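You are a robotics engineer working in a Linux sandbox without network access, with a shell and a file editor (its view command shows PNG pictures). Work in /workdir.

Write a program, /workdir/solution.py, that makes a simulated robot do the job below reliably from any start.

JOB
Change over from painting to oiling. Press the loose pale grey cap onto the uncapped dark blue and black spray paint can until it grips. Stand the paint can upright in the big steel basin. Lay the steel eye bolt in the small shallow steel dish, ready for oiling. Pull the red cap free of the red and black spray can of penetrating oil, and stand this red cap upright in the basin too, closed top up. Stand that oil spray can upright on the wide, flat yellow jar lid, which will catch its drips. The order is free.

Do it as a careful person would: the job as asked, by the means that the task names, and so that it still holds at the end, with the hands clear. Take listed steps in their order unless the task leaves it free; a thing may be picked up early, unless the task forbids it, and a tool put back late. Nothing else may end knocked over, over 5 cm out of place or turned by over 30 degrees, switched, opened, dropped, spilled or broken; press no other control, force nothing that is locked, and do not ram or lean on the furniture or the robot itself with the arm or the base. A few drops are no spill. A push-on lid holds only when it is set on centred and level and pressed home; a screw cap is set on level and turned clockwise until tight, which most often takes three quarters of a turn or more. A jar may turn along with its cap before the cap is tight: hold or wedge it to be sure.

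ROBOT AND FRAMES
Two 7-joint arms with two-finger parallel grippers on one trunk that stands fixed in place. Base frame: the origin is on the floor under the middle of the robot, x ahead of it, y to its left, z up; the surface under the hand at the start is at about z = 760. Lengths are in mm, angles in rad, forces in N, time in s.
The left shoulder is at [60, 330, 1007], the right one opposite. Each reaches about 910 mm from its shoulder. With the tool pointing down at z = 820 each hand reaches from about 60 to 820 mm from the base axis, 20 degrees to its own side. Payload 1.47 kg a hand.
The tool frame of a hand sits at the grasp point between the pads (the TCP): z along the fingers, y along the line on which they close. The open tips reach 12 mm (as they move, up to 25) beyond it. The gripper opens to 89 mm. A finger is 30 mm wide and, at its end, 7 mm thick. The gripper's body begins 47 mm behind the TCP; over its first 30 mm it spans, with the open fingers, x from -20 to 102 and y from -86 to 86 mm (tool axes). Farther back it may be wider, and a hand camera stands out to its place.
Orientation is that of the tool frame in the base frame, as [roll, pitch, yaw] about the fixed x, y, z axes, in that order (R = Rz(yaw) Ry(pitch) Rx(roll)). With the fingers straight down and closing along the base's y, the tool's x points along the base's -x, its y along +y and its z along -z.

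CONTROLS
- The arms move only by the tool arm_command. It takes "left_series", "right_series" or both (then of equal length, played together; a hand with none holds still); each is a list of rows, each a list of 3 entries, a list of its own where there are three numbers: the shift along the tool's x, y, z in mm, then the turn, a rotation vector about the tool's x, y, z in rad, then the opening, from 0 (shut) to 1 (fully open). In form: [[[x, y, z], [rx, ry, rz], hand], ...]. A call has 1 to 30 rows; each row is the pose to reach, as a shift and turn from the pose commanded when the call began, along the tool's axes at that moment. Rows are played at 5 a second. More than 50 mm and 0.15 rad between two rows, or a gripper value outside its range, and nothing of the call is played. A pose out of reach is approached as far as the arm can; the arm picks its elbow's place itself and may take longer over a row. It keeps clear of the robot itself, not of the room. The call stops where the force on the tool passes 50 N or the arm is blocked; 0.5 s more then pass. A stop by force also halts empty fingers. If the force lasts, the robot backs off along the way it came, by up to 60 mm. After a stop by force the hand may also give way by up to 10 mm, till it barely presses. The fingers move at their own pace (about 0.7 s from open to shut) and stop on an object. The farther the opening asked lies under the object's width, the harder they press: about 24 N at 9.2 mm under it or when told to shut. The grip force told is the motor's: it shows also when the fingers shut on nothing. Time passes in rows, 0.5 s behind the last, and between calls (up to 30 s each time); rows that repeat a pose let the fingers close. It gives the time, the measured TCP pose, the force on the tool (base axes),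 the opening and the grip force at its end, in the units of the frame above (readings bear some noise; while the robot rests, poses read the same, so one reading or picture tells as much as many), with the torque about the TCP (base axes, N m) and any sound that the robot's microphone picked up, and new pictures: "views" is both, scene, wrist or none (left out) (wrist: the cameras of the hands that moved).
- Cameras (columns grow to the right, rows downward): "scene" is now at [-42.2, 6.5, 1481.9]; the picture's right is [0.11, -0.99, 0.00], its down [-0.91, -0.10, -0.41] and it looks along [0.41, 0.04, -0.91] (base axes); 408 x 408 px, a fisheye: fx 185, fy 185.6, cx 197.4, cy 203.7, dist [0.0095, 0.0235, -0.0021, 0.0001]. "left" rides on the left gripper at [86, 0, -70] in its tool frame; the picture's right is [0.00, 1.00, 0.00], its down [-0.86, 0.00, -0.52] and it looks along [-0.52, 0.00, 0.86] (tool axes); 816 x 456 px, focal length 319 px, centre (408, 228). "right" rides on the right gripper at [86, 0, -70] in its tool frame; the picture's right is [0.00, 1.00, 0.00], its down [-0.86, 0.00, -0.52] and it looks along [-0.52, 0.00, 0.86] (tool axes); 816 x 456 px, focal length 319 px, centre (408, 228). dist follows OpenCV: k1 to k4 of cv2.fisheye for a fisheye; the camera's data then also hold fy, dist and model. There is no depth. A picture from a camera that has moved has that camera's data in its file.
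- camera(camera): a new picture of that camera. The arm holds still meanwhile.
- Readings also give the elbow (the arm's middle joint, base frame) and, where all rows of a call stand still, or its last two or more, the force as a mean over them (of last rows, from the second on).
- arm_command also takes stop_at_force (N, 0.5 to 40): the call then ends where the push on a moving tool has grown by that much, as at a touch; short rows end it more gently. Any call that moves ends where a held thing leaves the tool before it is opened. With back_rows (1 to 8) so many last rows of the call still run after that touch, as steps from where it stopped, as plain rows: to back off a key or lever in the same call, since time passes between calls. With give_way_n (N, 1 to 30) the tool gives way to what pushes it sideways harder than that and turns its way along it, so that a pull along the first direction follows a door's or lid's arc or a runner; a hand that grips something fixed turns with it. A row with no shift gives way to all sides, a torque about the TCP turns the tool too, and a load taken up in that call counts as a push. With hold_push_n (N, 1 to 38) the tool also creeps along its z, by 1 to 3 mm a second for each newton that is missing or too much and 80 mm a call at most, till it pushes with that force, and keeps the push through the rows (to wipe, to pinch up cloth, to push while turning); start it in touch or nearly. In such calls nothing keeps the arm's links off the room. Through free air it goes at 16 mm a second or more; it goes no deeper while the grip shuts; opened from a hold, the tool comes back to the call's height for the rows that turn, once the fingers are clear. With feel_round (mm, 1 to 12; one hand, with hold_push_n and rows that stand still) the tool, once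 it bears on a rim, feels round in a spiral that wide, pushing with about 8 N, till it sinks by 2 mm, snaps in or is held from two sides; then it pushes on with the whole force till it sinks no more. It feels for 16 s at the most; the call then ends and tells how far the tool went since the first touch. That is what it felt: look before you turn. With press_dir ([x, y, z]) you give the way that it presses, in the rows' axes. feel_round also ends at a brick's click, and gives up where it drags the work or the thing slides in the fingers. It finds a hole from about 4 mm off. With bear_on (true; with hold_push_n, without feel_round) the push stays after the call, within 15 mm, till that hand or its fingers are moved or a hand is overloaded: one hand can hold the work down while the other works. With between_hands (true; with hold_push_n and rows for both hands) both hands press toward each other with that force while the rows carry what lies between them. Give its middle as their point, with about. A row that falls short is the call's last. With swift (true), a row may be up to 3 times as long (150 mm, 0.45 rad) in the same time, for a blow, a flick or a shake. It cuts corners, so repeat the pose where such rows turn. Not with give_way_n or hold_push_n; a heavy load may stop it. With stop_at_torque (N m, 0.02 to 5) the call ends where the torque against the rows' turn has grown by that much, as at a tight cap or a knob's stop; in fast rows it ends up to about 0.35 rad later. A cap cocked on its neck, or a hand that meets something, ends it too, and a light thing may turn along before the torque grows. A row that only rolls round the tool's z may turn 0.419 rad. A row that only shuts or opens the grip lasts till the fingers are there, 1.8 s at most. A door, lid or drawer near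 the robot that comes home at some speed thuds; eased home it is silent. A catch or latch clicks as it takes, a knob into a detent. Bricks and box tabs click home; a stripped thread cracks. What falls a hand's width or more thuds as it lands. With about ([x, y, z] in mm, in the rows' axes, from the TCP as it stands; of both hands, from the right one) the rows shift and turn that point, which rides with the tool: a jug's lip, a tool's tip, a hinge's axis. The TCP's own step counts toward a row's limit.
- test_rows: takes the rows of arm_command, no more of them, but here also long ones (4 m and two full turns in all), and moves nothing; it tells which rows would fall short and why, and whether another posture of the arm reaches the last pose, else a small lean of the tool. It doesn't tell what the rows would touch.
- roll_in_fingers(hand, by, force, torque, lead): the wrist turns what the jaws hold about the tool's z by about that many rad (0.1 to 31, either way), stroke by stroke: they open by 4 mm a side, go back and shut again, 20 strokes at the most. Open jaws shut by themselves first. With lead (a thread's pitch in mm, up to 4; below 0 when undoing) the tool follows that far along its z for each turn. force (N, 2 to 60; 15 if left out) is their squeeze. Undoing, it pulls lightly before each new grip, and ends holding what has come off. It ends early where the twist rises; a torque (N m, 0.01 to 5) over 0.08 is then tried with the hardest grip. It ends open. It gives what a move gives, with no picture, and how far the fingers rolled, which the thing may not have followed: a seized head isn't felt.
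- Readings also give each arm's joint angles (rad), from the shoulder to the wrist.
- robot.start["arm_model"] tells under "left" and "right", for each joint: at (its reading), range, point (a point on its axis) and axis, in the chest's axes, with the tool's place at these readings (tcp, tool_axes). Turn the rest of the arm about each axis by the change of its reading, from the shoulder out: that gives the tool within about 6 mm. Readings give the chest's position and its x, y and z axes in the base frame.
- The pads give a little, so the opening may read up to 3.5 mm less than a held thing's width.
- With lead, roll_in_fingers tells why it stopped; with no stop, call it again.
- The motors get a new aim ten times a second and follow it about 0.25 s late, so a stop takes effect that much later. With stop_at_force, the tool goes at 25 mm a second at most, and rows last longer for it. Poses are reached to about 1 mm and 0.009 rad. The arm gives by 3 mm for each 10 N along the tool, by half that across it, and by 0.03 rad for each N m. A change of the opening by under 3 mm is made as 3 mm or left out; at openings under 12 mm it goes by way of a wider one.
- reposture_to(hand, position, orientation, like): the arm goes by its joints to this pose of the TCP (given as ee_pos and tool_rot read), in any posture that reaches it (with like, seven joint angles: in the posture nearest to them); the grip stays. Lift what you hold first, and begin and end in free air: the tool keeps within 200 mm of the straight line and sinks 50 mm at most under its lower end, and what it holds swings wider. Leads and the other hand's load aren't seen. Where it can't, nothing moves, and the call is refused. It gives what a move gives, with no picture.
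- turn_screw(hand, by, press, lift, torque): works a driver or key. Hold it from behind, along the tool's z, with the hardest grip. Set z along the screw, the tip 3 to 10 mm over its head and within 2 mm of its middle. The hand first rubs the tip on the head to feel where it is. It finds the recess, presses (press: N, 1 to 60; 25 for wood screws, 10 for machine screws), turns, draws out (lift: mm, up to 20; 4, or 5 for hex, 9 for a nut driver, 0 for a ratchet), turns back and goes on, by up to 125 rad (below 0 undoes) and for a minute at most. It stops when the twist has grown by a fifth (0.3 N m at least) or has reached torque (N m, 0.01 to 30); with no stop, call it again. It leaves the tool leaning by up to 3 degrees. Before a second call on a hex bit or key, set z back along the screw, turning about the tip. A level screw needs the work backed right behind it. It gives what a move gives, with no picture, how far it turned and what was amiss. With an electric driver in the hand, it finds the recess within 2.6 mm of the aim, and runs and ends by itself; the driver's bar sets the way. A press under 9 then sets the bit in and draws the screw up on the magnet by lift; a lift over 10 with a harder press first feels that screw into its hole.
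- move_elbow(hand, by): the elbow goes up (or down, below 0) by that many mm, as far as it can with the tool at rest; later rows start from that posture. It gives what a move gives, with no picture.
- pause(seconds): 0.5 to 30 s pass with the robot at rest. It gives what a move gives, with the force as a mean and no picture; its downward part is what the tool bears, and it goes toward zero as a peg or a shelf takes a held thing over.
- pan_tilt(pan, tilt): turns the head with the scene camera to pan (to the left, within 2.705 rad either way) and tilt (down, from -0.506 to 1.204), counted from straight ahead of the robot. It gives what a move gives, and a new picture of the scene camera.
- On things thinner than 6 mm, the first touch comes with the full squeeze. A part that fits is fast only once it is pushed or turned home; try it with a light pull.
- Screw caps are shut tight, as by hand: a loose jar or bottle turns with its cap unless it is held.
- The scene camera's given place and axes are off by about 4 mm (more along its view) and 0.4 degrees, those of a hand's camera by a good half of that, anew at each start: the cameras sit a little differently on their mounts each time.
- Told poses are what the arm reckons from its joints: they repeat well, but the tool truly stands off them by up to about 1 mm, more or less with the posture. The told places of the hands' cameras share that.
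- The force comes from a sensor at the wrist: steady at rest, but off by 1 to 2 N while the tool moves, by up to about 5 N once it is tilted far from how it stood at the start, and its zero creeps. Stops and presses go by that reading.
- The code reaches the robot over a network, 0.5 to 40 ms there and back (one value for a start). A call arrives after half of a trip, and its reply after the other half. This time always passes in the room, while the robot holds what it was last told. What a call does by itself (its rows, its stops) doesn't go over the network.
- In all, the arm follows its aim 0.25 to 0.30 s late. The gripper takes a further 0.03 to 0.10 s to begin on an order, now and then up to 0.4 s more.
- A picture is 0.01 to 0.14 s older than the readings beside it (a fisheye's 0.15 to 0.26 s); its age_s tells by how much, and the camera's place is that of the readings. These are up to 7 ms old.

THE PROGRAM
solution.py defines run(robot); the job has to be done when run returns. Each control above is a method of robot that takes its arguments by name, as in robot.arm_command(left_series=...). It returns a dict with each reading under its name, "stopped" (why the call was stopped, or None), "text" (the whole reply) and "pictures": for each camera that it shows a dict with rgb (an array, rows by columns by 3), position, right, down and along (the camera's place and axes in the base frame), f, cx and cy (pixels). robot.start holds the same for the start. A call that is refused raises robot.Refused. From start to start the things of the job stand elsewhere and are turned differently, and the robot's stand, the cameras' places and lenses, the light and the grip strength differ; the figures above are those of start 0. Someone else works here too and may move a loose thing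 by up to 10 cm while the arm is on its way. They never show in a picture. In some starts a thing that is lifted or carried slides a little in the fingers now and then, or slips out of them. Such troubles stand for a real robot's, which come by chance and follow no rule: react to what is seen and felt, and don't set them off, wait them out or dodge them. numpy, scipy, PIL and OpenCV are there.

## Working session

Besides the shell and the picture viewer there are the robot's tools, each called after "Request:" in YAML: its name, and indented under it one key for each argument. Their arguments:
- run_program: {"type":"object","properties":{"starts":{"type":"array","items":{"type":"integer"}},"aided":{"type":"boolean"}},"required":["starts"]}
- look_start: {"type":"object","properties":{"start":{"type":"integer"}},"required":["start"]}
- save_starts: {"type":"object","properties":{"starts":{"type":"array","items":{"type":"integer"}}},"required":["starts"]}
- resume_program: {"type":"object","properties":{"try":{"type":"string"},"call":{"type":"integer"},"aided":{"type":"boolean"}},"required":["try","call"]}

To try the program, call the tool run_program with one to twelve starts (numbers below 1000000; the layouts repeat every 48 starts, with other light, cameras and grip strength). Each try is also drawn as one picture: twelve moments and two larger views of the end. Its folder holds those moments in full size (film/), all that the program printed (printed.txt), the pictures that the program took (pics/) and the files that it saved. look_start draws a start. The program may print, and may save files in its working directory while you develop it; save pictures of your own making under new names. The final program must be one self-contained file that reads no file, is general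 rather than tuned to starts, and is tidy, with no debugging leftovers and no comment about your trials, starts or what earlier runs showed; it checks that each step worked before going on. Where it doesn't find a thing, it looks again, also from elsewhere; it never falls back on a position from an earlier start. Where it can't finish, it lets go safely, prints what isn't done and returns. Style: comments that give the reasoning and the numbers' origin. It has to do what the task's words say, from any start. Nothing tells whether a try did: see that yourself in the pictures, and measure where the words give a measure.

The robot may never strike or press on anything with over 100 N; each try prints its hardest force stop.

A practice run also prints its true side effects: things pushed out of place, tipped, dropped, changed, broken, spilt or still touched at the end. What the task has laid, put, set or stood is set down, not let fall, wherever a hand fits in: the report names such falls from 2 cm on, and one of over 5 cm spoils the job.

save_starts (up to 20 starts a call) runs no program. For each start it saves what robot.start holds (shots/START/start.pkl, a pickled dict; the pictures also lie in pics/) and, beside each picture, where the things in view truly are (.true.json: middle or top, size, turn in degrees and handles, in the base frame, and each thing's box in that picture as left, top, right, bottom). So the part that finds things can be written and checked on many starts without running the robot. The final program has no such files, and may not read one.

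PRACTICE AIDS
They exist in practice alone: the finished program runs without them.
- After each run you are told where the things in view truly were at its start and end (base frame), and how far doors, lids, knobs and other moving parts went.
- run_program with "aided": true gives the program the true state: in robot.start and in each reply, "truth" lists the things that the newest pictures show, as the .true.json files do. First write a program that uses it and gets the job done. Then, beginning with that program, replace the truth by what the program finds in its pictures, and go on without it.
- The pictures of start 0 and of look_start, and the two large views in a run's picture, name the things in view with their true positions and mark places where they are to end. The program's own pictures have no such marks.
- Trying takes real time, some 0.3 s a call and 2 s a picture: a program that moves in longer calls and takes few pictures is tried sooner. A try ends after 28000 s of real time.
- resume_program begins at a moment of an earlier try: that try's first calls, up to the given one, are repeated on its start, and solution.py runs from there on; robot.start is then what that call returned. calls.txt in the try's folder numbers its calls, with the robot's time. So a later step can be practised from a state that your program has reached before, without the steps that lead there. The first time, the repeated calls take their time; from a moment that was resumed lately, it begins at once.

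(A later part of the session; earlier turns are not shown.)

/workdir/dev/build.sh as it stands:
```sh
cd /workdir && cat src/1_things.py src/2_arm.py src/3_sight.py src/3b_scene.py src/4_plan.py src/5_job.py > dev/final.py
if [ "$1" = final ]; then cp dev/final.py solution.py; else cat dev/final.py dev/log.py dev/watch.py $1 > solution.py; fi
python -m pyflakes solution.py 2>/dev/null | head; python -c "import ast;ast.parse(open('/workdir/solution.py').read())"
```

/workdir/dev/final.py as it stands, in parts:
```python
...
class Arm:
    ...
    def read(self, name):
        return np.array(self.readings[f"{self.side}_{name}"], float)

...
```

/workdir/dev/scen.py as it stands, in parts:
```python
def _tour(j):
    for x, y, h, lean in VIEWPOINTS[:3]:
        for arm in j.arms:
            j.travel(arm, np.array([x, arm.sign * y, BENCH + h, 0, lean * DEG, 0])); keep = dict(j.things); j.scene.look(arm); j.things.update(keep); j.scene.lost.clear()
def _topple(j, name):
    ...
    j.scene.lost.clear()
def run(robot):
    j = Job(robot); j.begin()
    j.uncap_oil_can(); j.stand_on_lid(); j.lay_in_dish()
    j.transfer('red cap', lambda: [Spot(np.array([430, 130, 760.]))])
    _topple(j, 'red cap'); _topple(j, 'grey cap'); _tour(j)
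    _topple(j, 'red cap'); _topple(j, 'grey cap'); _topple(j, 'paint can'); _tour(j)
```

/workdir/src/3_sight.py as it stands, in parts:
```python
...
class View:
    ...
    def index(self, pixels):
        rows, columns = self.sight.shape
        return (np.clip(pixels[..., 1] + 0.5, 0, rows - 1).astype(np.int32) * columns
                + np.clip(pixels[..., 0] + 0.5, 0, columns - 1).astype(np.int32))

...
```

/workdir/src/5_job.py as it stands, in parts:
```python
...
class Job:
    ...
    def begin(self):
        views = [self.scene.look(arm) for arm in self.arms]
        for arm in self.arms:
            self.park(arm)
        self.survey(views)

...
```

Request:
run_program:
  starts: [25]
  aided: true

```text
start 25: the program ran to its end; ended at 417 s after 278 calls; force stops 0; side effects: none; picture: runs/020_start25/film.png
truly, at the start (base frame, mm): spray can middle [595.0, 9.0, 849.0], turned -20.0 degrees; steel basin middle [570.0, -230.0, 797.0], turned -90.0 degrees; eye bolt middle [443.0, 224.0, 764.0], turned 109.0 degrees; steel parts dish middle [464.0, 576.0, 781.0], turned 47.0 degrees; penetrating oil can middle [655.0, 171.0, 841.0], turned 16.0 degrees; lid middle [655.0, 171.0, 913.0], turned 16.0 degrees; yellow jar lid middle [680.0, 350.0, 768.0], turned -90.0 degrees; lid middle [500.0, 0.0, 786.0], turned -90.0 degrees
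truly, at the end (base frame, mm): spray can middle [553.0, -28.0, 849.0], turned -20.0 degrees; steel basin middle [570.0, -230.0, 797.0], turned -90.0 degrees; eye bolt middle [465.0, 576.0, 778.0], turned -150.0 degrees; steel parts dish middle [464.0, 576.0, 781.0], turned 47.0 degrees; penetrating oil can middle [680.0, 349.0, 857.0], turned 31.0 degrees; lid middle [460.0, 269.0, 792.0], turned 179.0 degrees; yellow jar lid middle [680.0, 350.0, 768.0], turned -90.0 degrees; lid middle [492.0, 89.0, 786.0], turned -60.0 degrees; brown rag middle [867.0, -1.0, 774.0], its own corners [[800.0, 93.0, 761.0], [796.0, -58.0, 761.0], [914.0, -52.0, 761.0], [947.0, 15.0, 761.0]], 45% lying open; blue pliers middle [821.0, -228.0, 766.0], turned -159.0 degrees; blue pliers handle middle [836.0, -240.0, 766.0], turned to 0.0 degrees (shut 0.0, open 32.0); red pliers middle [810.0, -280.0, 770.0], turned -179.0 degrees; pry bar middle [708.0, -338.0, 767.0], turned -162.0 degrees; red pliers handle middle [818.0, -303.0, 773.0], turned to -0.0 degrees (shut 0.0, open 32.0); small screwdriver middle [942.0, -52.0, 765.0], turned 64.0 degrees; plastic jar middle [965.0, -233.0, 850.0], turned -90.0 degrees
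truly, parts that move: top middle drawer unit drawer slides from 0 (shut) to 455 (open) mm: 0 at the start, 0 to 0 on the way, 0 at the end; green motor shaft turns from 0 (shut) to 360 (open) degrees: -0 at the start, -0 to -0 on the way, -0 at the end; second middle drawer unit drawer slides from 0 (shut) to 455 (open) mm: 0 at the start, 0 to 0 on the way, 0 at the end; blue pliers handle turns from 0 (shut) to 32 (open) degrees: 0 at the start, 0 to 0 on the way, 0 at the end; red pliers handle turns from 0 (shut) to 32 (open) degrees: -0 at the start, -0 to -0 on the way, -0 at the end; top left drawer unit drawer slides from 0 (shut) to 455 (open) mm: 0 at the start, 0 to 0 on the way, 0 at the end; parts case lid turns from 0 (shut) to 115 (open) degrees: -0 at the start, -0 to -0 on the way, -0 at the end; second left drawer unit drawer slides from 0 (shut) to 455 (open) mm: 0 at the start, 0 to 0 on the way, 0 at the end
TOPPLE red cap None (array([453.2, 141.1, 792.2]), array([0.9, 0.5, 0. ]))
TOPPLE grey cap None (array([580. , 209.5, 760. ]), array([0., 0., 1.]))
TOPPLE red cap None (array([460.7, 291. , 793. ]), array([-0., -1.,  0.]))
TOPPLE grey cap None (array([491.,  88., 760.]), array([0., 0., 1.]))
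TOPPLE paint can None (array([550.5, -29.5, 760. ]), array([0., 0., 1.]))
```

```bash
cd /workdir && grep -n "TOPPLE" runs/020_start25/log.txt | cut -c1-60; grep -E "let_go" runs/020_start25/log.txt | grep camera | cut -c1-20 | tr '\n' ' '; python - <<'E'
s=open('dev/scen.py').read()
s=s[:s.index('def run(robot)')]+'''def _until(j, name, test):
    for _ in range(3):
        if not test(j.things[name]): _topple(j, name)
def run(robot):
    j = Job(robot); j.begin()
    _until(j, 'red cap', lambda t: t.lying); _until(j, 'grey cap', lambda t: t.lying); _tour(j)
    _until(j, 'red cap', lambda t: t.axis[2] < -0.5); _until(j, 'grey cap', lambda t: t.axis[2] < -0.5); _until(j, 'paint can', lambda t: t.lying); _tour(j)
'''
open('dev/scen.py','w').write(s)
E
sh dev/build.sh dev/scen.py
```

```text
192:144 ## TOPPLE red cap None (array([453.2, 141.1, 792.2])
224:167 ## TOPPLE grey cap None (array([580. , 209.5, 760. ]
283:211 ## TOPPLE red cap None (array([460.7, 291. , 793. ])
311:231 ## TOPPLE grey cap None (array([491.,  88., 760.]), 
341:254 ## TOPPLE paint can None (array([550.5, -29.5, 760. 
45 t86.0 r camera 0  72 t116.7 l camera 0 96 t148.2 l camera 0 123 t183.2 r camera  144 t214.5 l camera  167 t247.6 l camera  211 t318.9 l camera  231 t343.1 l camera  254 t373.5 r camera  
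```

Request:
resume_program:
  try: "020_start25"
  call: 144
  aided: true

```text
start 25: the program crashed; ended at 288 s after 36 calls; force stops 0; side effects: none; picture: runs/021_start25/film.png
truly, at the start (base frame, mm): spray can middle [595.0, 9.0, 849.0], turned -20.0 degrees; steel basin middle [570.0, -230.0, 797.0], turned -90.0 degrees; eye bolt middle [443.0, 224.0, 764.0], turned 109.0 degrees; steel parts dish middle [464.0, 576.0, 781.0], turned 47.0 degrees; penetrating oil can middle [655.0, 171.0, 841.0], turned 16.0 degrees; lid middle [655.0, 171.0, 913.0], turned 16.0 degrees; yellow jar lid middle [680.0, 350.0, 768.0], turned -90.0 degrees; lid middle [500.0, 0.0, 786.0], turned -90.0 degrees
truly, at the end (base frame, mm): spray can middle [595.0, 9.0, 849.0], turned -20.0 degrees; steel basin middle [570.0, -230.0, 797.0], turned -90.0 degrees; eye bolt middle [465.0, 576.0, 778.0], turned -150.0 degrees; steel parts dish middle [464.0, 576.0, 781.0], turned 47.0 degrees; penetrating oil can middle [680.0, 349.0, 857.0], turned 31.0 degrees; lid middle [480.0, 159.0, 792.0], turned -60.0 degrees; yellow jar lid middle [680.0, 350.0, 768.0], turned -90.0 degrees; pry bar middle [708.0, -338.0, 767.0], turned -162.0 degrees
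truly, parts that move: top middle drawer unit drawer slides from 0 (shut) to 455 (open) mm: 0 at the start, 0 to 0 on the way, 0 at the end; green motor shaft turns from 0 (shut) to 360 (open) degrees: -0 at the start, -0 to -0 on the way, -0 at the end; second middle drawer unit drawer slides from 0 (shut) to 455 (open) mm: 0 at the start, 0 to 0 on the way, 0 at the end; blue pliers handle turns from 0 (shut) to 32 (open) degrees: 0 at the start, 0 to 0 on the way, 0 at the end; red pliers handle turns from 0 (shut) to 32 (open) degrees: -0 at the start, -0 to -0 on the way, -0 at the end; parts case latch turns from 0 (shut) to 90 (open) degrees: -0 at the start, -0 to -0 on the way, -0 at the end; top left drawer unit drawer slides from 0 (shut) to 455 (open) mm: 0 at the start, 0 to 0 on the way, 0 at the end; parts case lid turns from 0 (shut) to 115 (open) degrees: -0 at the start, -0 to -0 on the way, -0 at the end
Traceback (most recent call last):
  File "solution.py", line 1725, in run
    _until(j, 'red cap', lambda t: t.lying); _until(j, 'grey cap', lambda t: t.lying); _tour(j)
    ~~~~~~^^^^^^^^^^^^^^^^^^^^^^^^^^^^^^^^^
  File "solution.py", line 1722, in _until
    if not test(j.things[name]): _topple(j, name)
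                ~~~~~~~~^^^^^^
KeyError: 'red cap'
```

```bash
cd /workdir && awk '$1>=140 && $1<=212' runs/020_start25/log.txt | grep -E " V0" | grep "red c" | cut -c1-200 | sed -E 's/(basin|dish|yello|oil c|eye b|paint|grey )=[-0-9./]+ //g; s/\| ERR.*(red cap:[0-9]+).*/\1/; s/\| ERR.*//' | tr '\n' ';'; python dev/v2.py runs/020_start25 39 46 50 53
```

```text
144 V040 cpu0.3 red c=0.55/1.0 red cap:9;147 V041 cpu0.2 red c=0.62/0.9 red cap:1;149 V042 cpu0.1 red c=0.56/0.4 red cap:1;151 V043 cpu0.1 red c=0.42/0.2 ;167 V048 cpu0.2 red c=0.58/0.5 red cap:1;169 V049 cpu0.2 red c=0.60/1.0 ;173 V050 cpu0.2 red c=0.62/1.0 red cap:2;177 V051 cpu0.2 red c=0.60/1.0 red cap:2;181 V052 cpu0.2 red c=0.65/1.0 red cap:2;185 V053 cpu0.3 red c=0.63/1.0 ;193 V055 cpu0.2 red c=0.58/1.0 red cap:3;195 V056 cpu0.2 red c=0.59/1.0 red cap:3;197 V057 cpu0.1 red c=0.55/1.0 red cap:2;200 V058 cpu0.1 red c=0.68/0.8 red cap:2;211 V061 cpu0.3 red c=0.54/1.0 red cap:2;
```

View /workdir/dev/m1.png

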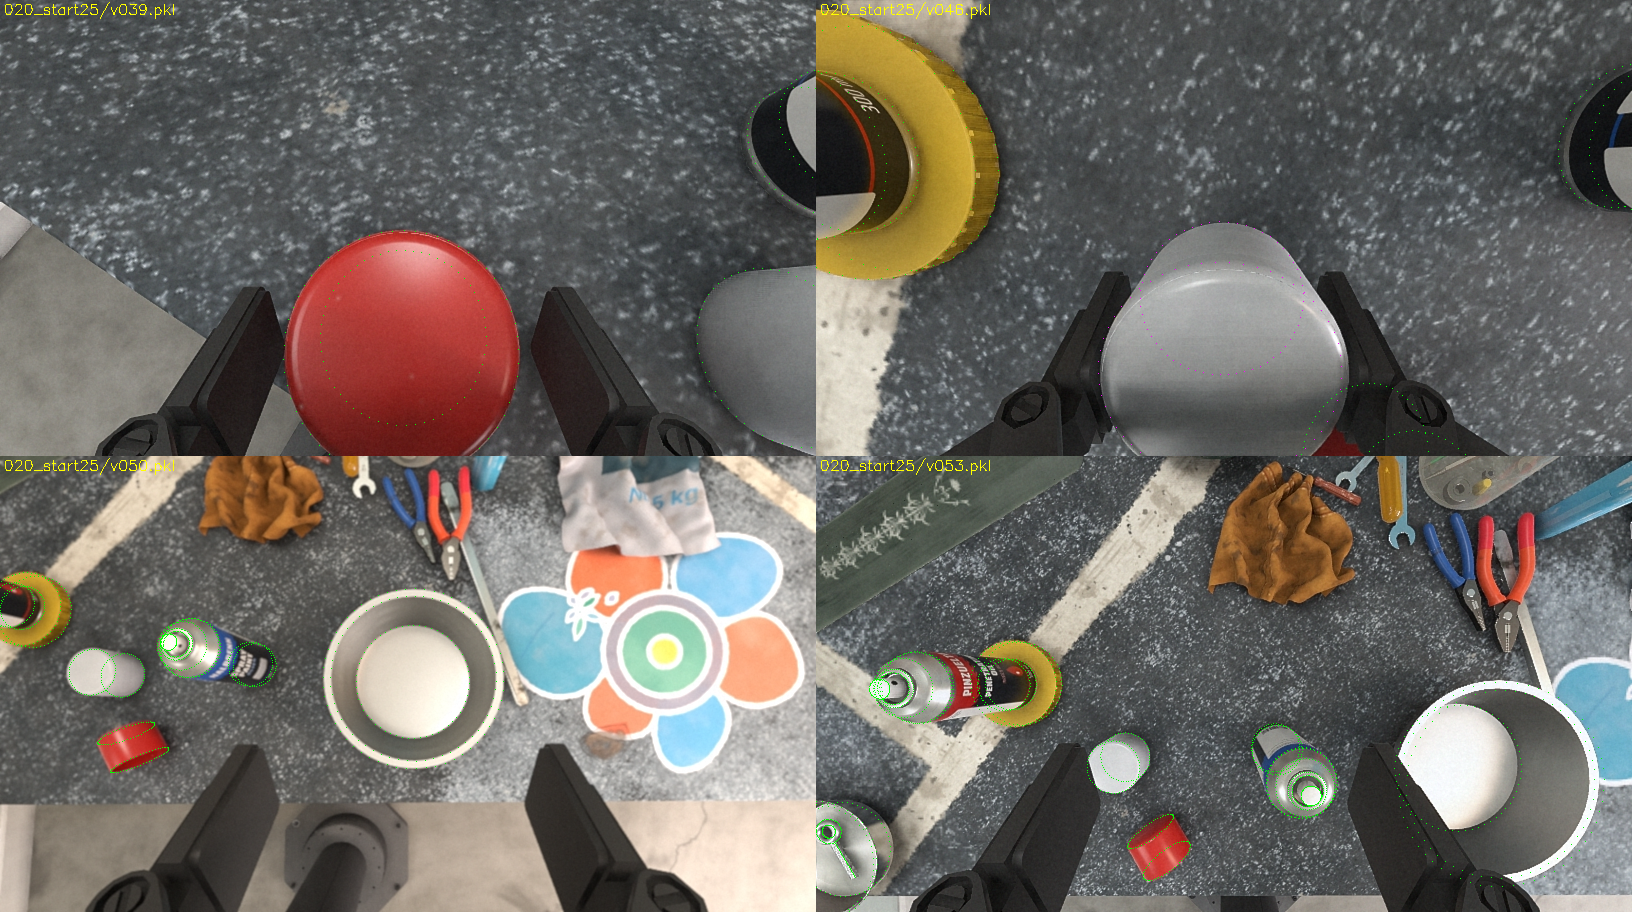

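```bash
cd /workdir; wc -l src/*.py dev/*.py; cat dev/build.sh
```

```text
   176 src/1_things.py
   248 src/2_arm.py
   317 src/3_sight.py
   126 src/3b_scene.py
   262 src/4_plan.py
   512 src/5_job.py
    49 dev/base.py
    24 dev/calib.py
    10 dev/cam.py
    35 dev/fake.py
  1641 dev/final.py
    37 dev/kin.py
    16 dev/log.py
    86 dev/mock.py
    41 dev/mock2.py
    13 dev/mont.py
    23 dev/scen.py
    17 dev/t1.py
    22 dev/t10.py
    16 dev/t11.py
     9 dev/t12.py
    17 dev/t13.py
    11 dev/t14.py
    26 dev/t15.py
    16 dev/t16.py
     6 dev/t17.py
    17 dev/t18.py
    36 dev/t19.py
    16 dev/t2.py
    25 dev/t20.py
    14 dev/t21.py
     9 dev/t22.py
    21 dev/t23.py
    15 dev/t24.py
    32 dev/t3.py
     9 dev/t4.py
    12 dev/t5.py
    22 dev/t6.py
    32 dev/t7.py
    11 dev/t8.py
    32 dev/t9.py
    15 dev/tr.py
    69 dev/truth_scene.py
    31 dev/v2.py
    51 dev/vis.py
    46 dev/watch.py
  4271 total
cd /workdir && cat src/1_things.py src/2_arm.py src/3_sight.py src/3b_scene.py src/4_plan.py src/5_job.py > dev/final.py
if [ "$1" = final ]; then cp dev/final.py solution.py; else cat dev/final.py dev/log.py dev/watch.py $1 > solution.py; fi
python -m pyflakes solution.py 2>/dev/null | head; python -c "import ast;ast.parse(open('/workdir/solution.py').read())"
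```

```bash
cd /workdir; cat src/1_things.py src/2_arm.py
```

```text
"""Change over from painting to oiling.

The program keeps a model of where the things of the job are, found by fitting
their known shapes to the pictures of the two hand cameras.  A loop picks the
first part of the job that the model shows as not done, plans it against that
model, and looks again before each grasp and after each release.  So a thing
that was moved, or that slipped from the fingers, is simply found and taken anew.

Lengths are in mm and angles in rad, in the base frame unless said otherwise.
"""
import math
import re
from collections import Counter, namedtuple

import cv2
import numpy as np
from scipy.spatial import ConvexHull, cKDTree
from scipy.spatial.transform import Rotation

BENCH = 760.0  # height of the work surface, from the job's description
UP = np.array([0.0, 0.0, 1.0])
DEG = math.pi / 180


class Trouble(Exception):
    """A step did not go as planned; the job goes on after a fresh look."""


def bearing(vector):
    vector = np.asarray(vector)
    return np.arctan2(vector[..., 1], vector[..., 0])


def level(angle):
    """The level unit vector(s) with this bearing."""
    return np.stack([np.cos(angle), np.sin(angle), np.zeros_like(angle)], -1)


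def wrap(angle):
    return (angle + np.pi) % (2 * np.pi) - np.pi


def apart(a, b):
    """Distance as seen from above."""
    return np.linalg.norm((np.asarray(a)[..., :2] - np.asarray(b)[..., :2]), axis=-1)


def unit(vector):
    return vector / (np.linalg.norm(vector, axis=-1, keepdims=True) + 1e-9)


def square_to(axis):
    """Two unit vectors square to each axis and to each other; the first is level."""
    first = unit(np.cross(axis, UP + [1e-5, 0, 0]))
    return first, np.cross(axis, first)


# ---------------------------------------------------------------------------
# The things.  All sizes were measured on the objects themselves.
# ---------------------------------------------------------------------------

# radius, length: the cylinder that holds the shape.  grip: where along the axis
# the TCP goes.  floor: the height at which things stand on or in it.  walls: for
# a vessel, (inner radius, height) of its stepped inside.
Shape = namedtuple("Shape", "radius length grip floor walls", defaults=(None, None, None))
SHAPES = {
    # A bare can is held 39 under its nozzle: the palm, 47 behind the TCP, stays
    # off the nozzle and the pads still reach the cylinder below the dome.
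    "paint can": Shape(33, 179, 140),
    "oil can": Shape(33, 162, 123),
    # A cap is held so high that the tips, up to 25 under the TCP, end above its rim.
    "capped paint can": Shape(33, 199, 179),
    "capped oil can": Shape(33, 176, 159),
    "grey cap": Shape(33, 51, 31),
    "red cap": Shape(33, 46, 29),
    # The bolt's foot is the middle of its eye; it is held on the shank beside the eye.
    "eye bolt": Shape(16, 69, 36),
    "yellow lid": Shape(56, 16, floor=16),
    "basin": Shape(116, 75, floor=5, walls=((85, 25), (91, 50), (98, 75))),
    "dish": Shape(75, 42, floor=14, walls=((65, 42),)),
}
CAP_OF = {"paint can": "grey cap", "oil can": "red cap"}
BOLT_RADIUS = 4.0  # of the wire of eye and shank


class Thing:
    """A shape somewhere: the middle of its foot and the unit axis from foot to top."""

    def __init__(self, kind, foot, axis=UP):
        self.kind = kind
        self.shape = SHAPES[kind]
        self.foot = np.array(foot, float)
        self.axis = np.array(axis, float)

    def at(self, height):
        return self.foot + height * self.axis

    @property
    def middle(self):
        return self.at(self.shape.length / 2)

    @property
    def lying(self):
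        return abs(self.axis[2]) < 0.5

    @property
    def toppled(self):
        return self.axis[2] < 0.5 and self.kind != "eye bolt"

    @property
    def base(self):
        """The point under its middle, on what it rests on."""
        if self.kind == "eye bolt":
            return self.at((self.shape.length - self.shape.radius) / 2) - BOLT_RADIUS * UP
        return self.middle - UP * (self.shape.radius if self.lying else self.shape.length / 2)

    def settled(self):
        """The same thing with its axis truly level or plumb."""
        axis = level(bearing(self.axis)) if self.lying else UP * np.sign(self.axis[2])
        return Thing(self.kind, self.middle - axis * self.shape.length / 2, axis)

    def into_tool(self, pose):
        turn = rotation(pose)
        return Thing(self.kind, (self.foot - pose[:3]) @ turn, self.axis @ turn)

    def out_of_tool(self, pose):
        turn = rotation(pose)
        return Thing(self.kind, pose[:3] + turn @ self.foot, turn @ self.axis)

    def points(self):
        """Points on its surface, close enough together to test for collisions."""
        heights = np.linspace(0, self.shape.length, 2 + int(self.shape.length / 30))
        first, second = square_to(self.axis)
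        if self.kind == "eye bolt":
            heights[0] = -self.shape.radius
        radius = BOLT_RADIUS if self.kind == "eye bolt" else self.shape.radius
        angles = np.arange(12)[:, None] * 30 * DEG
        ring = radius * (np.cos(angles) * first + np.sin(angles) * second)
        return (self.foot + heights[:, None, None] * self.axis + ring).reshape(-1, 3)

    def prisms(self, points):
        """The thing as upright prisms: for each, the points' level distance and its top."""
        radius, length, _, _, walls = self.shape
        if walls:
            out = apart(points, self.foot)
            return [(np.maximum(inner - out, out - radius), self.foot[2] + top)
                    for inner, top in walls]
        if not self.lying:
            return [(apart(points, self.middle) - radius,
                     max(self.foot[2], self.at(length)[2]))]
        way = level(bearing(self.axis))
        offset = points - self.middle
        half = np.ptp(self.points() @ way) / 2 + (radius / 2 if self.kind == "eye bolt" else 0)
        beside = np.maximum(abs(offset @ way) - half, abs(offset @ np.cross(UP, way)) - radius)
        return [(beside, self.points()[:, 2].max())]


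def clearance(points, things):
    """The least distance between the points (last axis but one) and any of the things."""
    least = np.full(points.shape[:-1], 1e3)
    for thing in things:
        for beside, top in thing.prisms(points):
            gap = np.hypot(np.maximum(beside, 0), np.maximum(points[..., 2] - top, 0))
            least = np.minimum(least, gap)
    return least.min(-1)


def lift_needed(points, things, margin):
    """How far the points must rise to clear the bench and the things that are within the margin."""
    floor = np.full(points.shape[:-1], BENCH)
    for thing in things:
        for beside, top in thing.prisms(points):
            floor = np.where(beside < margin, np.maximum(floor, top), floor)
    return (floor - points[..., 2]).max(-1)


# ---------------------------------------------------------------------------
# The arms.  A pose is [x, y, z, tilt, lean, heading]: at zero angles the fingers
# point down with the camera on the +x side; heading turns the hand about the
# vertical, lean swings the fingers toward the camera's side, tilt swings them
# sideways.  Without tilt the fingers close along a level line.
# ---------------------------------------------------------------------------

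FULL_OPENING = 89.0
FULL_SQUEEZE = 12.0  # asked this far under a thing's width, the grip is at its hardest
CARRY_STEP = 18.0  # a row; at this speed a can that slips lands without tipping over
TRAVEL_HEIGHT = BENCH + 250  # the tips pass 25 over the tallest thing, the capped paint can


def rotation(pose):
    pose = np.asarray(pose, float)
    angles = np.stack([np.pi + pose[..., 3], -pose[..., 4], pose[..., 5]], -1)
    turns = Rotation.from_euler("xyz", angles.reshape(-1, 3)).as_matrix()
    return turns.reshape(pose.shape[:-1] + (3, 3))


def placed(points, poses):
    """Points of the tool frame in the base frame, for each pose."""
    poses = np.asarray(poses)
    return poses[..., None, :3] + points @ np.swapaxes(rotation(poses), -1, -2)


def shifted(poses, by):
    poses = np.array(poses, float)
    poses[..., :3] += by
    return poses


def backed(poses, distance):
    """The poses drawn back along the fingers."""
    return shifted(poses, -distance * rotation(poses)[..., 2])


def between(waypoints, step, turn=0.13):
    """Poses along the waypoints, at most a step and a turn apart, without the first."""
    poses = []
    for a, b in zip(waypoints[:-1], waypoints[1:]):
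        count = max(np.linalg.norm(b[:3] - a[:3]) / step, abs(b[3:] - a[3:]).sum() / turn)
        poses += list(np.linspace(a, b, math.ceil(count) + 1)[1:])
    return np.array(poses or [waypoints[-1]])


def tip_reach(gap):
    """How far the tips stand beyond the TCP (measured by touching the bench)."""
    return np.interp(gap, [25, 45, 66, 89], [25.0, 23.6, 19.6, 12.3])


def box(xs, ys, zs):
    return np.stack(np.meshgrid(xs, ys, zs), -1).reshape(-1, 3).astype(float)


def hand_points(gap):
    """The hand's outline in the tool frame, measured with the other hand's camera."""
    tip, half = tip_reach(gap), gap / 2
    knuckle = np.interp(gap, [30, 66, 89], [66, 80, 86]), np.interp(gap, [30, 89], [-48, -70])
    side = np.vstack([
        box([-15, 15], [half, half + 7], [tip]),
        box([-15, 15], [half + 13], [tip - 12, tip - 30, tip - 48]),
        box([0], [knuckle[0]], [knuckle[1]]),
        box([0], [(knuckle[0] + half + 13) / 2], [(knuckle[1] + tip - 48) / 2]),
        box([-25, 25], [17, 52], [-47]),
        box([-36, 36], [20, 48], [-85, -120, -150]),
        box([-58], [18], [-84, -122]),
        box([-33, 33], [22], [-185]),
        box([0], [45], [-185]),
        np.array([[98, 14, -69], [111, 14, -87], [75, 14, -83], [88, 14, -101], [60, 5, -111]]),
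    ])
    return np.vstack([side, side * [1, -1, 1]])


class Chain:
    """One arm's kinematics, from the model that the robot gives; works on many poses at once."""

    LIMIT_MARGIN = 0.12  # kept from each joint's stops
    LEAST_BEND = 0.8  # the elbow is straight at 0.4, where the arm no longer follows well

    def __init__(self, start, side):
        model, chest = start["arm_model"][side], np.array(start["chest position"])
        self.at = np.array(model["at"])
        self.points, self.axes = np.array(model["point"]) + chest, unit(np.array(model["axis"]))
        self.tcp, self.tool = np.array(model["tcp"]) + chest, np.array(model["tool_axes"]).T
        self.low, self.high = np.array(model["range"]).T + [[self.LIMIT_MARGIN], [-self.LIMIT_MARGIN]]
        self.low[3] = self.LEAST_BEND
        self.shoulder = self.points[0]
        self.sense = self.axes[0, 2]  # the two arms count their rolling joints opposite ways

    def forward(self, joints):
        turn, shift = np.tile(np.eye(3), (len(joints), 1, 1)), np.zeros((len(joints), 3))
        points, axes = [], []
        for point, axis, angle in zip(self.points, self.axes, (joints - self.at).T):
            points.append(turn @ point + shift)
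            axes.append(turn @ axis)
            turn = turn @ Rotation.from_rotvec(angle[:, None] * axis).as_matrix()
            shift = points[-1] - turn @ point
        return turn @ self.tcp + shift, turn @ self.tool, np.stack(points, 1), np.stack(axes, 1)

    def outward(self, places):
        return bearing(np.asarray(places)[..., :3] - self.shoulder)

    def solve(self, poses, wrist_up=False, slack=1.2):
        """Joint angles for the poses, elbow up, and whether each pose is reached within the slack.

        With wrist_up the forearm is rolled so that the wrist rides above a level hand.
        """
        poses = np.atleast_2d(poses)
        outward = self.outward(poses)
        joints = np.tile([0, 0.3, 0, 1.9, 0, 0, 0], (len(poses), 1))
        joints[:, 0] = self.sense * outward
        joints[:, 5] = 0.9 - poses[:, 4] * np.cos(poses[:, 5] - outward)
        joints[:, 6] = self.sense * (outward - poses[:, 5])
        if wrist_up:
            joints[:, [1, 4, 5, 6]] = 0.6, 1.7, 1.3, -2.6
        joints = np.clip(joints, self.low, self.high)
        wanted = rotation(poses)
        for _ in range(30):  # damped least squares; 300 mm count as much as one radian
            tcp, tool, points, axes = self.forward(joints)
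            twist = Rotation.from_matrix(wanted @ np.swapaxes(tool, 1, 2)).as_rotvec()
            error = np.hstack([(poses[:, :3] - tcp) / 300, twist])
            reached = np.linalg.norm(error, axis=1) < slack / 300
            if reached.all():
                break
            rates = np.concatenate([np.cross(axes, tcp[:, None] - points) / 300, axes], 2)
            normal = np.swapaxes(rates, 1, 2) @ rates + 0.003 * np.eye(6)
            step = (rates @ np.linalg.solve(normal, error[..., None]))[..., 0]
            step /= np.maximum(1, abs(step).max(1, keepdims=True) / 0.35)
            joints = np.clip(joints + step, self.low, self.high)
        return joints, reached

    def wrist_points(self, joints):
        """The underside of the wrist and the forearm, which are about 50 in radius."""
        points = self.forward(joints)[2]
        elbow, wrist, flange = points[:, 3], points[:, 4], points[:, 6]
        spine = np.stack([wrist + (flange - wrist) / 2, wrist, wrist + (elbow - wrist) / 4], 1)
        skin = 50 * unit(np.vstack([box([-1, 0, 1], [-1, 0, 1], [-1]), box([-1, 1], [-1, 1], [0])]))
        return (spine[:, :, None] + skin).reshape(len(joints), -1, 3)


class Arm:
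    """One arm: moves it by absolute poses and keeps track of what it holds."""

    def __init__(self, robot, side, readings):
        self.robot, self.side, self.readings = robot, side, readings
        self.chain = Chain(robot.start, side)
        self.pose = np.zeros(6)  # the commanded pose, from which a call's rows count
        self.pose = self.measured()
        self.opening = FULL_OPENING
        self.load = None  # the held Thing, in the tool frame
        self.tare = 0.0  # the upward force that it read before it took that load
        self.heard = set()  # the sounds that its calls have told of
        self.sign = math.copysign(1, self.chain.shoulder[1])  # of y on its own side
        # Parked high and so far to its own side that the other hand may cross over.
        self.home = np.array([420, self.sign * 520, BENCH + 380, 0, 30 * DEG, 0])
        self.parked = False

    def read(self, name):
        return np.array(self.readings[f"{self.side}_{name}"], float)

    @property
    def gap(self):
        return float(self.read("finger_gap"))

    @property
    def weight(self):
        return self.tare - self.read("contact_force")[2]

    def measured(self):
        roll, pitch, yaw = self.read("tool_rot")
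        heading = self.pose[5] + wrap(yaw - self.pose[5])
        return np.r_[self.read("ee_pos"), wrap(roll - np.pi), -pitch, heading]

    def call(self, control, **arguments):
        try:
            reply = getattr(self.robot, control)(**arguments)
        except self.robot.Refused as refusal:
            raise Trouble(f"the {self.side} arm refused {control}: {refusal}") from None
        self.readings.update(reply)
        for sounds in re.findall(r"heard: ([a-z, ]*)", reply["text"]):
            self.heard.update(re.findall(r"\w+", sounds))
        return reply

    def play(self, poses, **options):
        """Runs through the poses, one a row.  Returns why it was stopped, if it was."""
        for first in range(0, len(poses), 22):  # 22 rows turn by less than half a turn
            rows = poses[first:first + 22]
            base = rotation(self.pose)
            shifts = (rows[:, :3] - self.pose[:3]) @ base
            turns = Rotation.from_matrix(base.T @ rotation(rows)).as_rotvec()
            series = [[shift.tolist(), turn.tolist(), self.opening / FULL_OPENING]
                      for shift, turn in zip(shifts, turns)]
            reply = self.call("arm_command", **{f"{self.side}_series": series}, **options)
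            self.parked = False
            self.pose = self.measured() if reply["stopped"] else rows[-1].copy()
            if self.load and self.gap < self.opening + 3:
                kind, self.load = self.load.kind, None
                raise Dropped(kind, self)
            if reply["stopped"]:
                break
        return reply["stopped"]

    def move(self, *waypoints, within=3.0):
        """Moves through free air, more slowly with a load, and checks that it got there."""
        for _ in range(3):
            stopped = self.play(between([self.pose, *waypoints], CARRY_STEP if self.load else 40))
            if stopped:
                raise Trouble(f"the {self.side} arm was stopped: {stopped}")
            miss = self.measured() - self.pose
            if np.linalg.norm(miss[:3]) < within and abs(miss[3:]).max() < 0.025:
                return
            self.pose, waypoints = self.measured(), waypoints[-1:]
        if np.linalg.norm(miss[:3]) > 4 or abs(miss[3:]).max() > 0.04:
            raise Trouble(f"the {self.side} arm fell short of its aim")

    def feel(self, pose, force, step=2.0):
        """Creeps toward the pose; tells whether a touch of this force ended the way."""
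        return bool(self.play(between([self.pose, pose], step), stop_at_force=force))

    def set_opening(self, opening):
        self.opening = float(np.clip(opening, 0, FULL_OPENING))
        self.play(self.pose[None])

    def reposture(self, pose, wrist_up=False):
        """Goes to a pose in free air by the joints, into a known posture."""
        joints, _ = self.chain.solve(pose, wrist_up)
        reply = self.call("reposture_to", hand=self.side, position=pose[:3].tolist(),
                          orientation=[wrap(np.pi + pose[3]), -pose[4], wrap(pose[5])],
                          like=joints[0].tolist())
        self.pose = pose.copy()
        self.parked = False
        if reply["stopped"] or np.linalg.norm(self.measured()[:3] - pose[:3]) > 5:
            self.pose = self.measured()
            raise Trouble(f"the {self.side} arm did not reach its posture")

    def points(self):
        """The hand and its load, in the tool frame."""
        hand = hand_points(self.gap)
        return np.vstack([hand, self.load.points()]) if self.load else hand


class Dropped(Trouble):
    def __init__(self, kind, arm):
        super().__init__(f"the {kind} slipped from the fingers")
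        self.kind, self.arm = kind, arm
```

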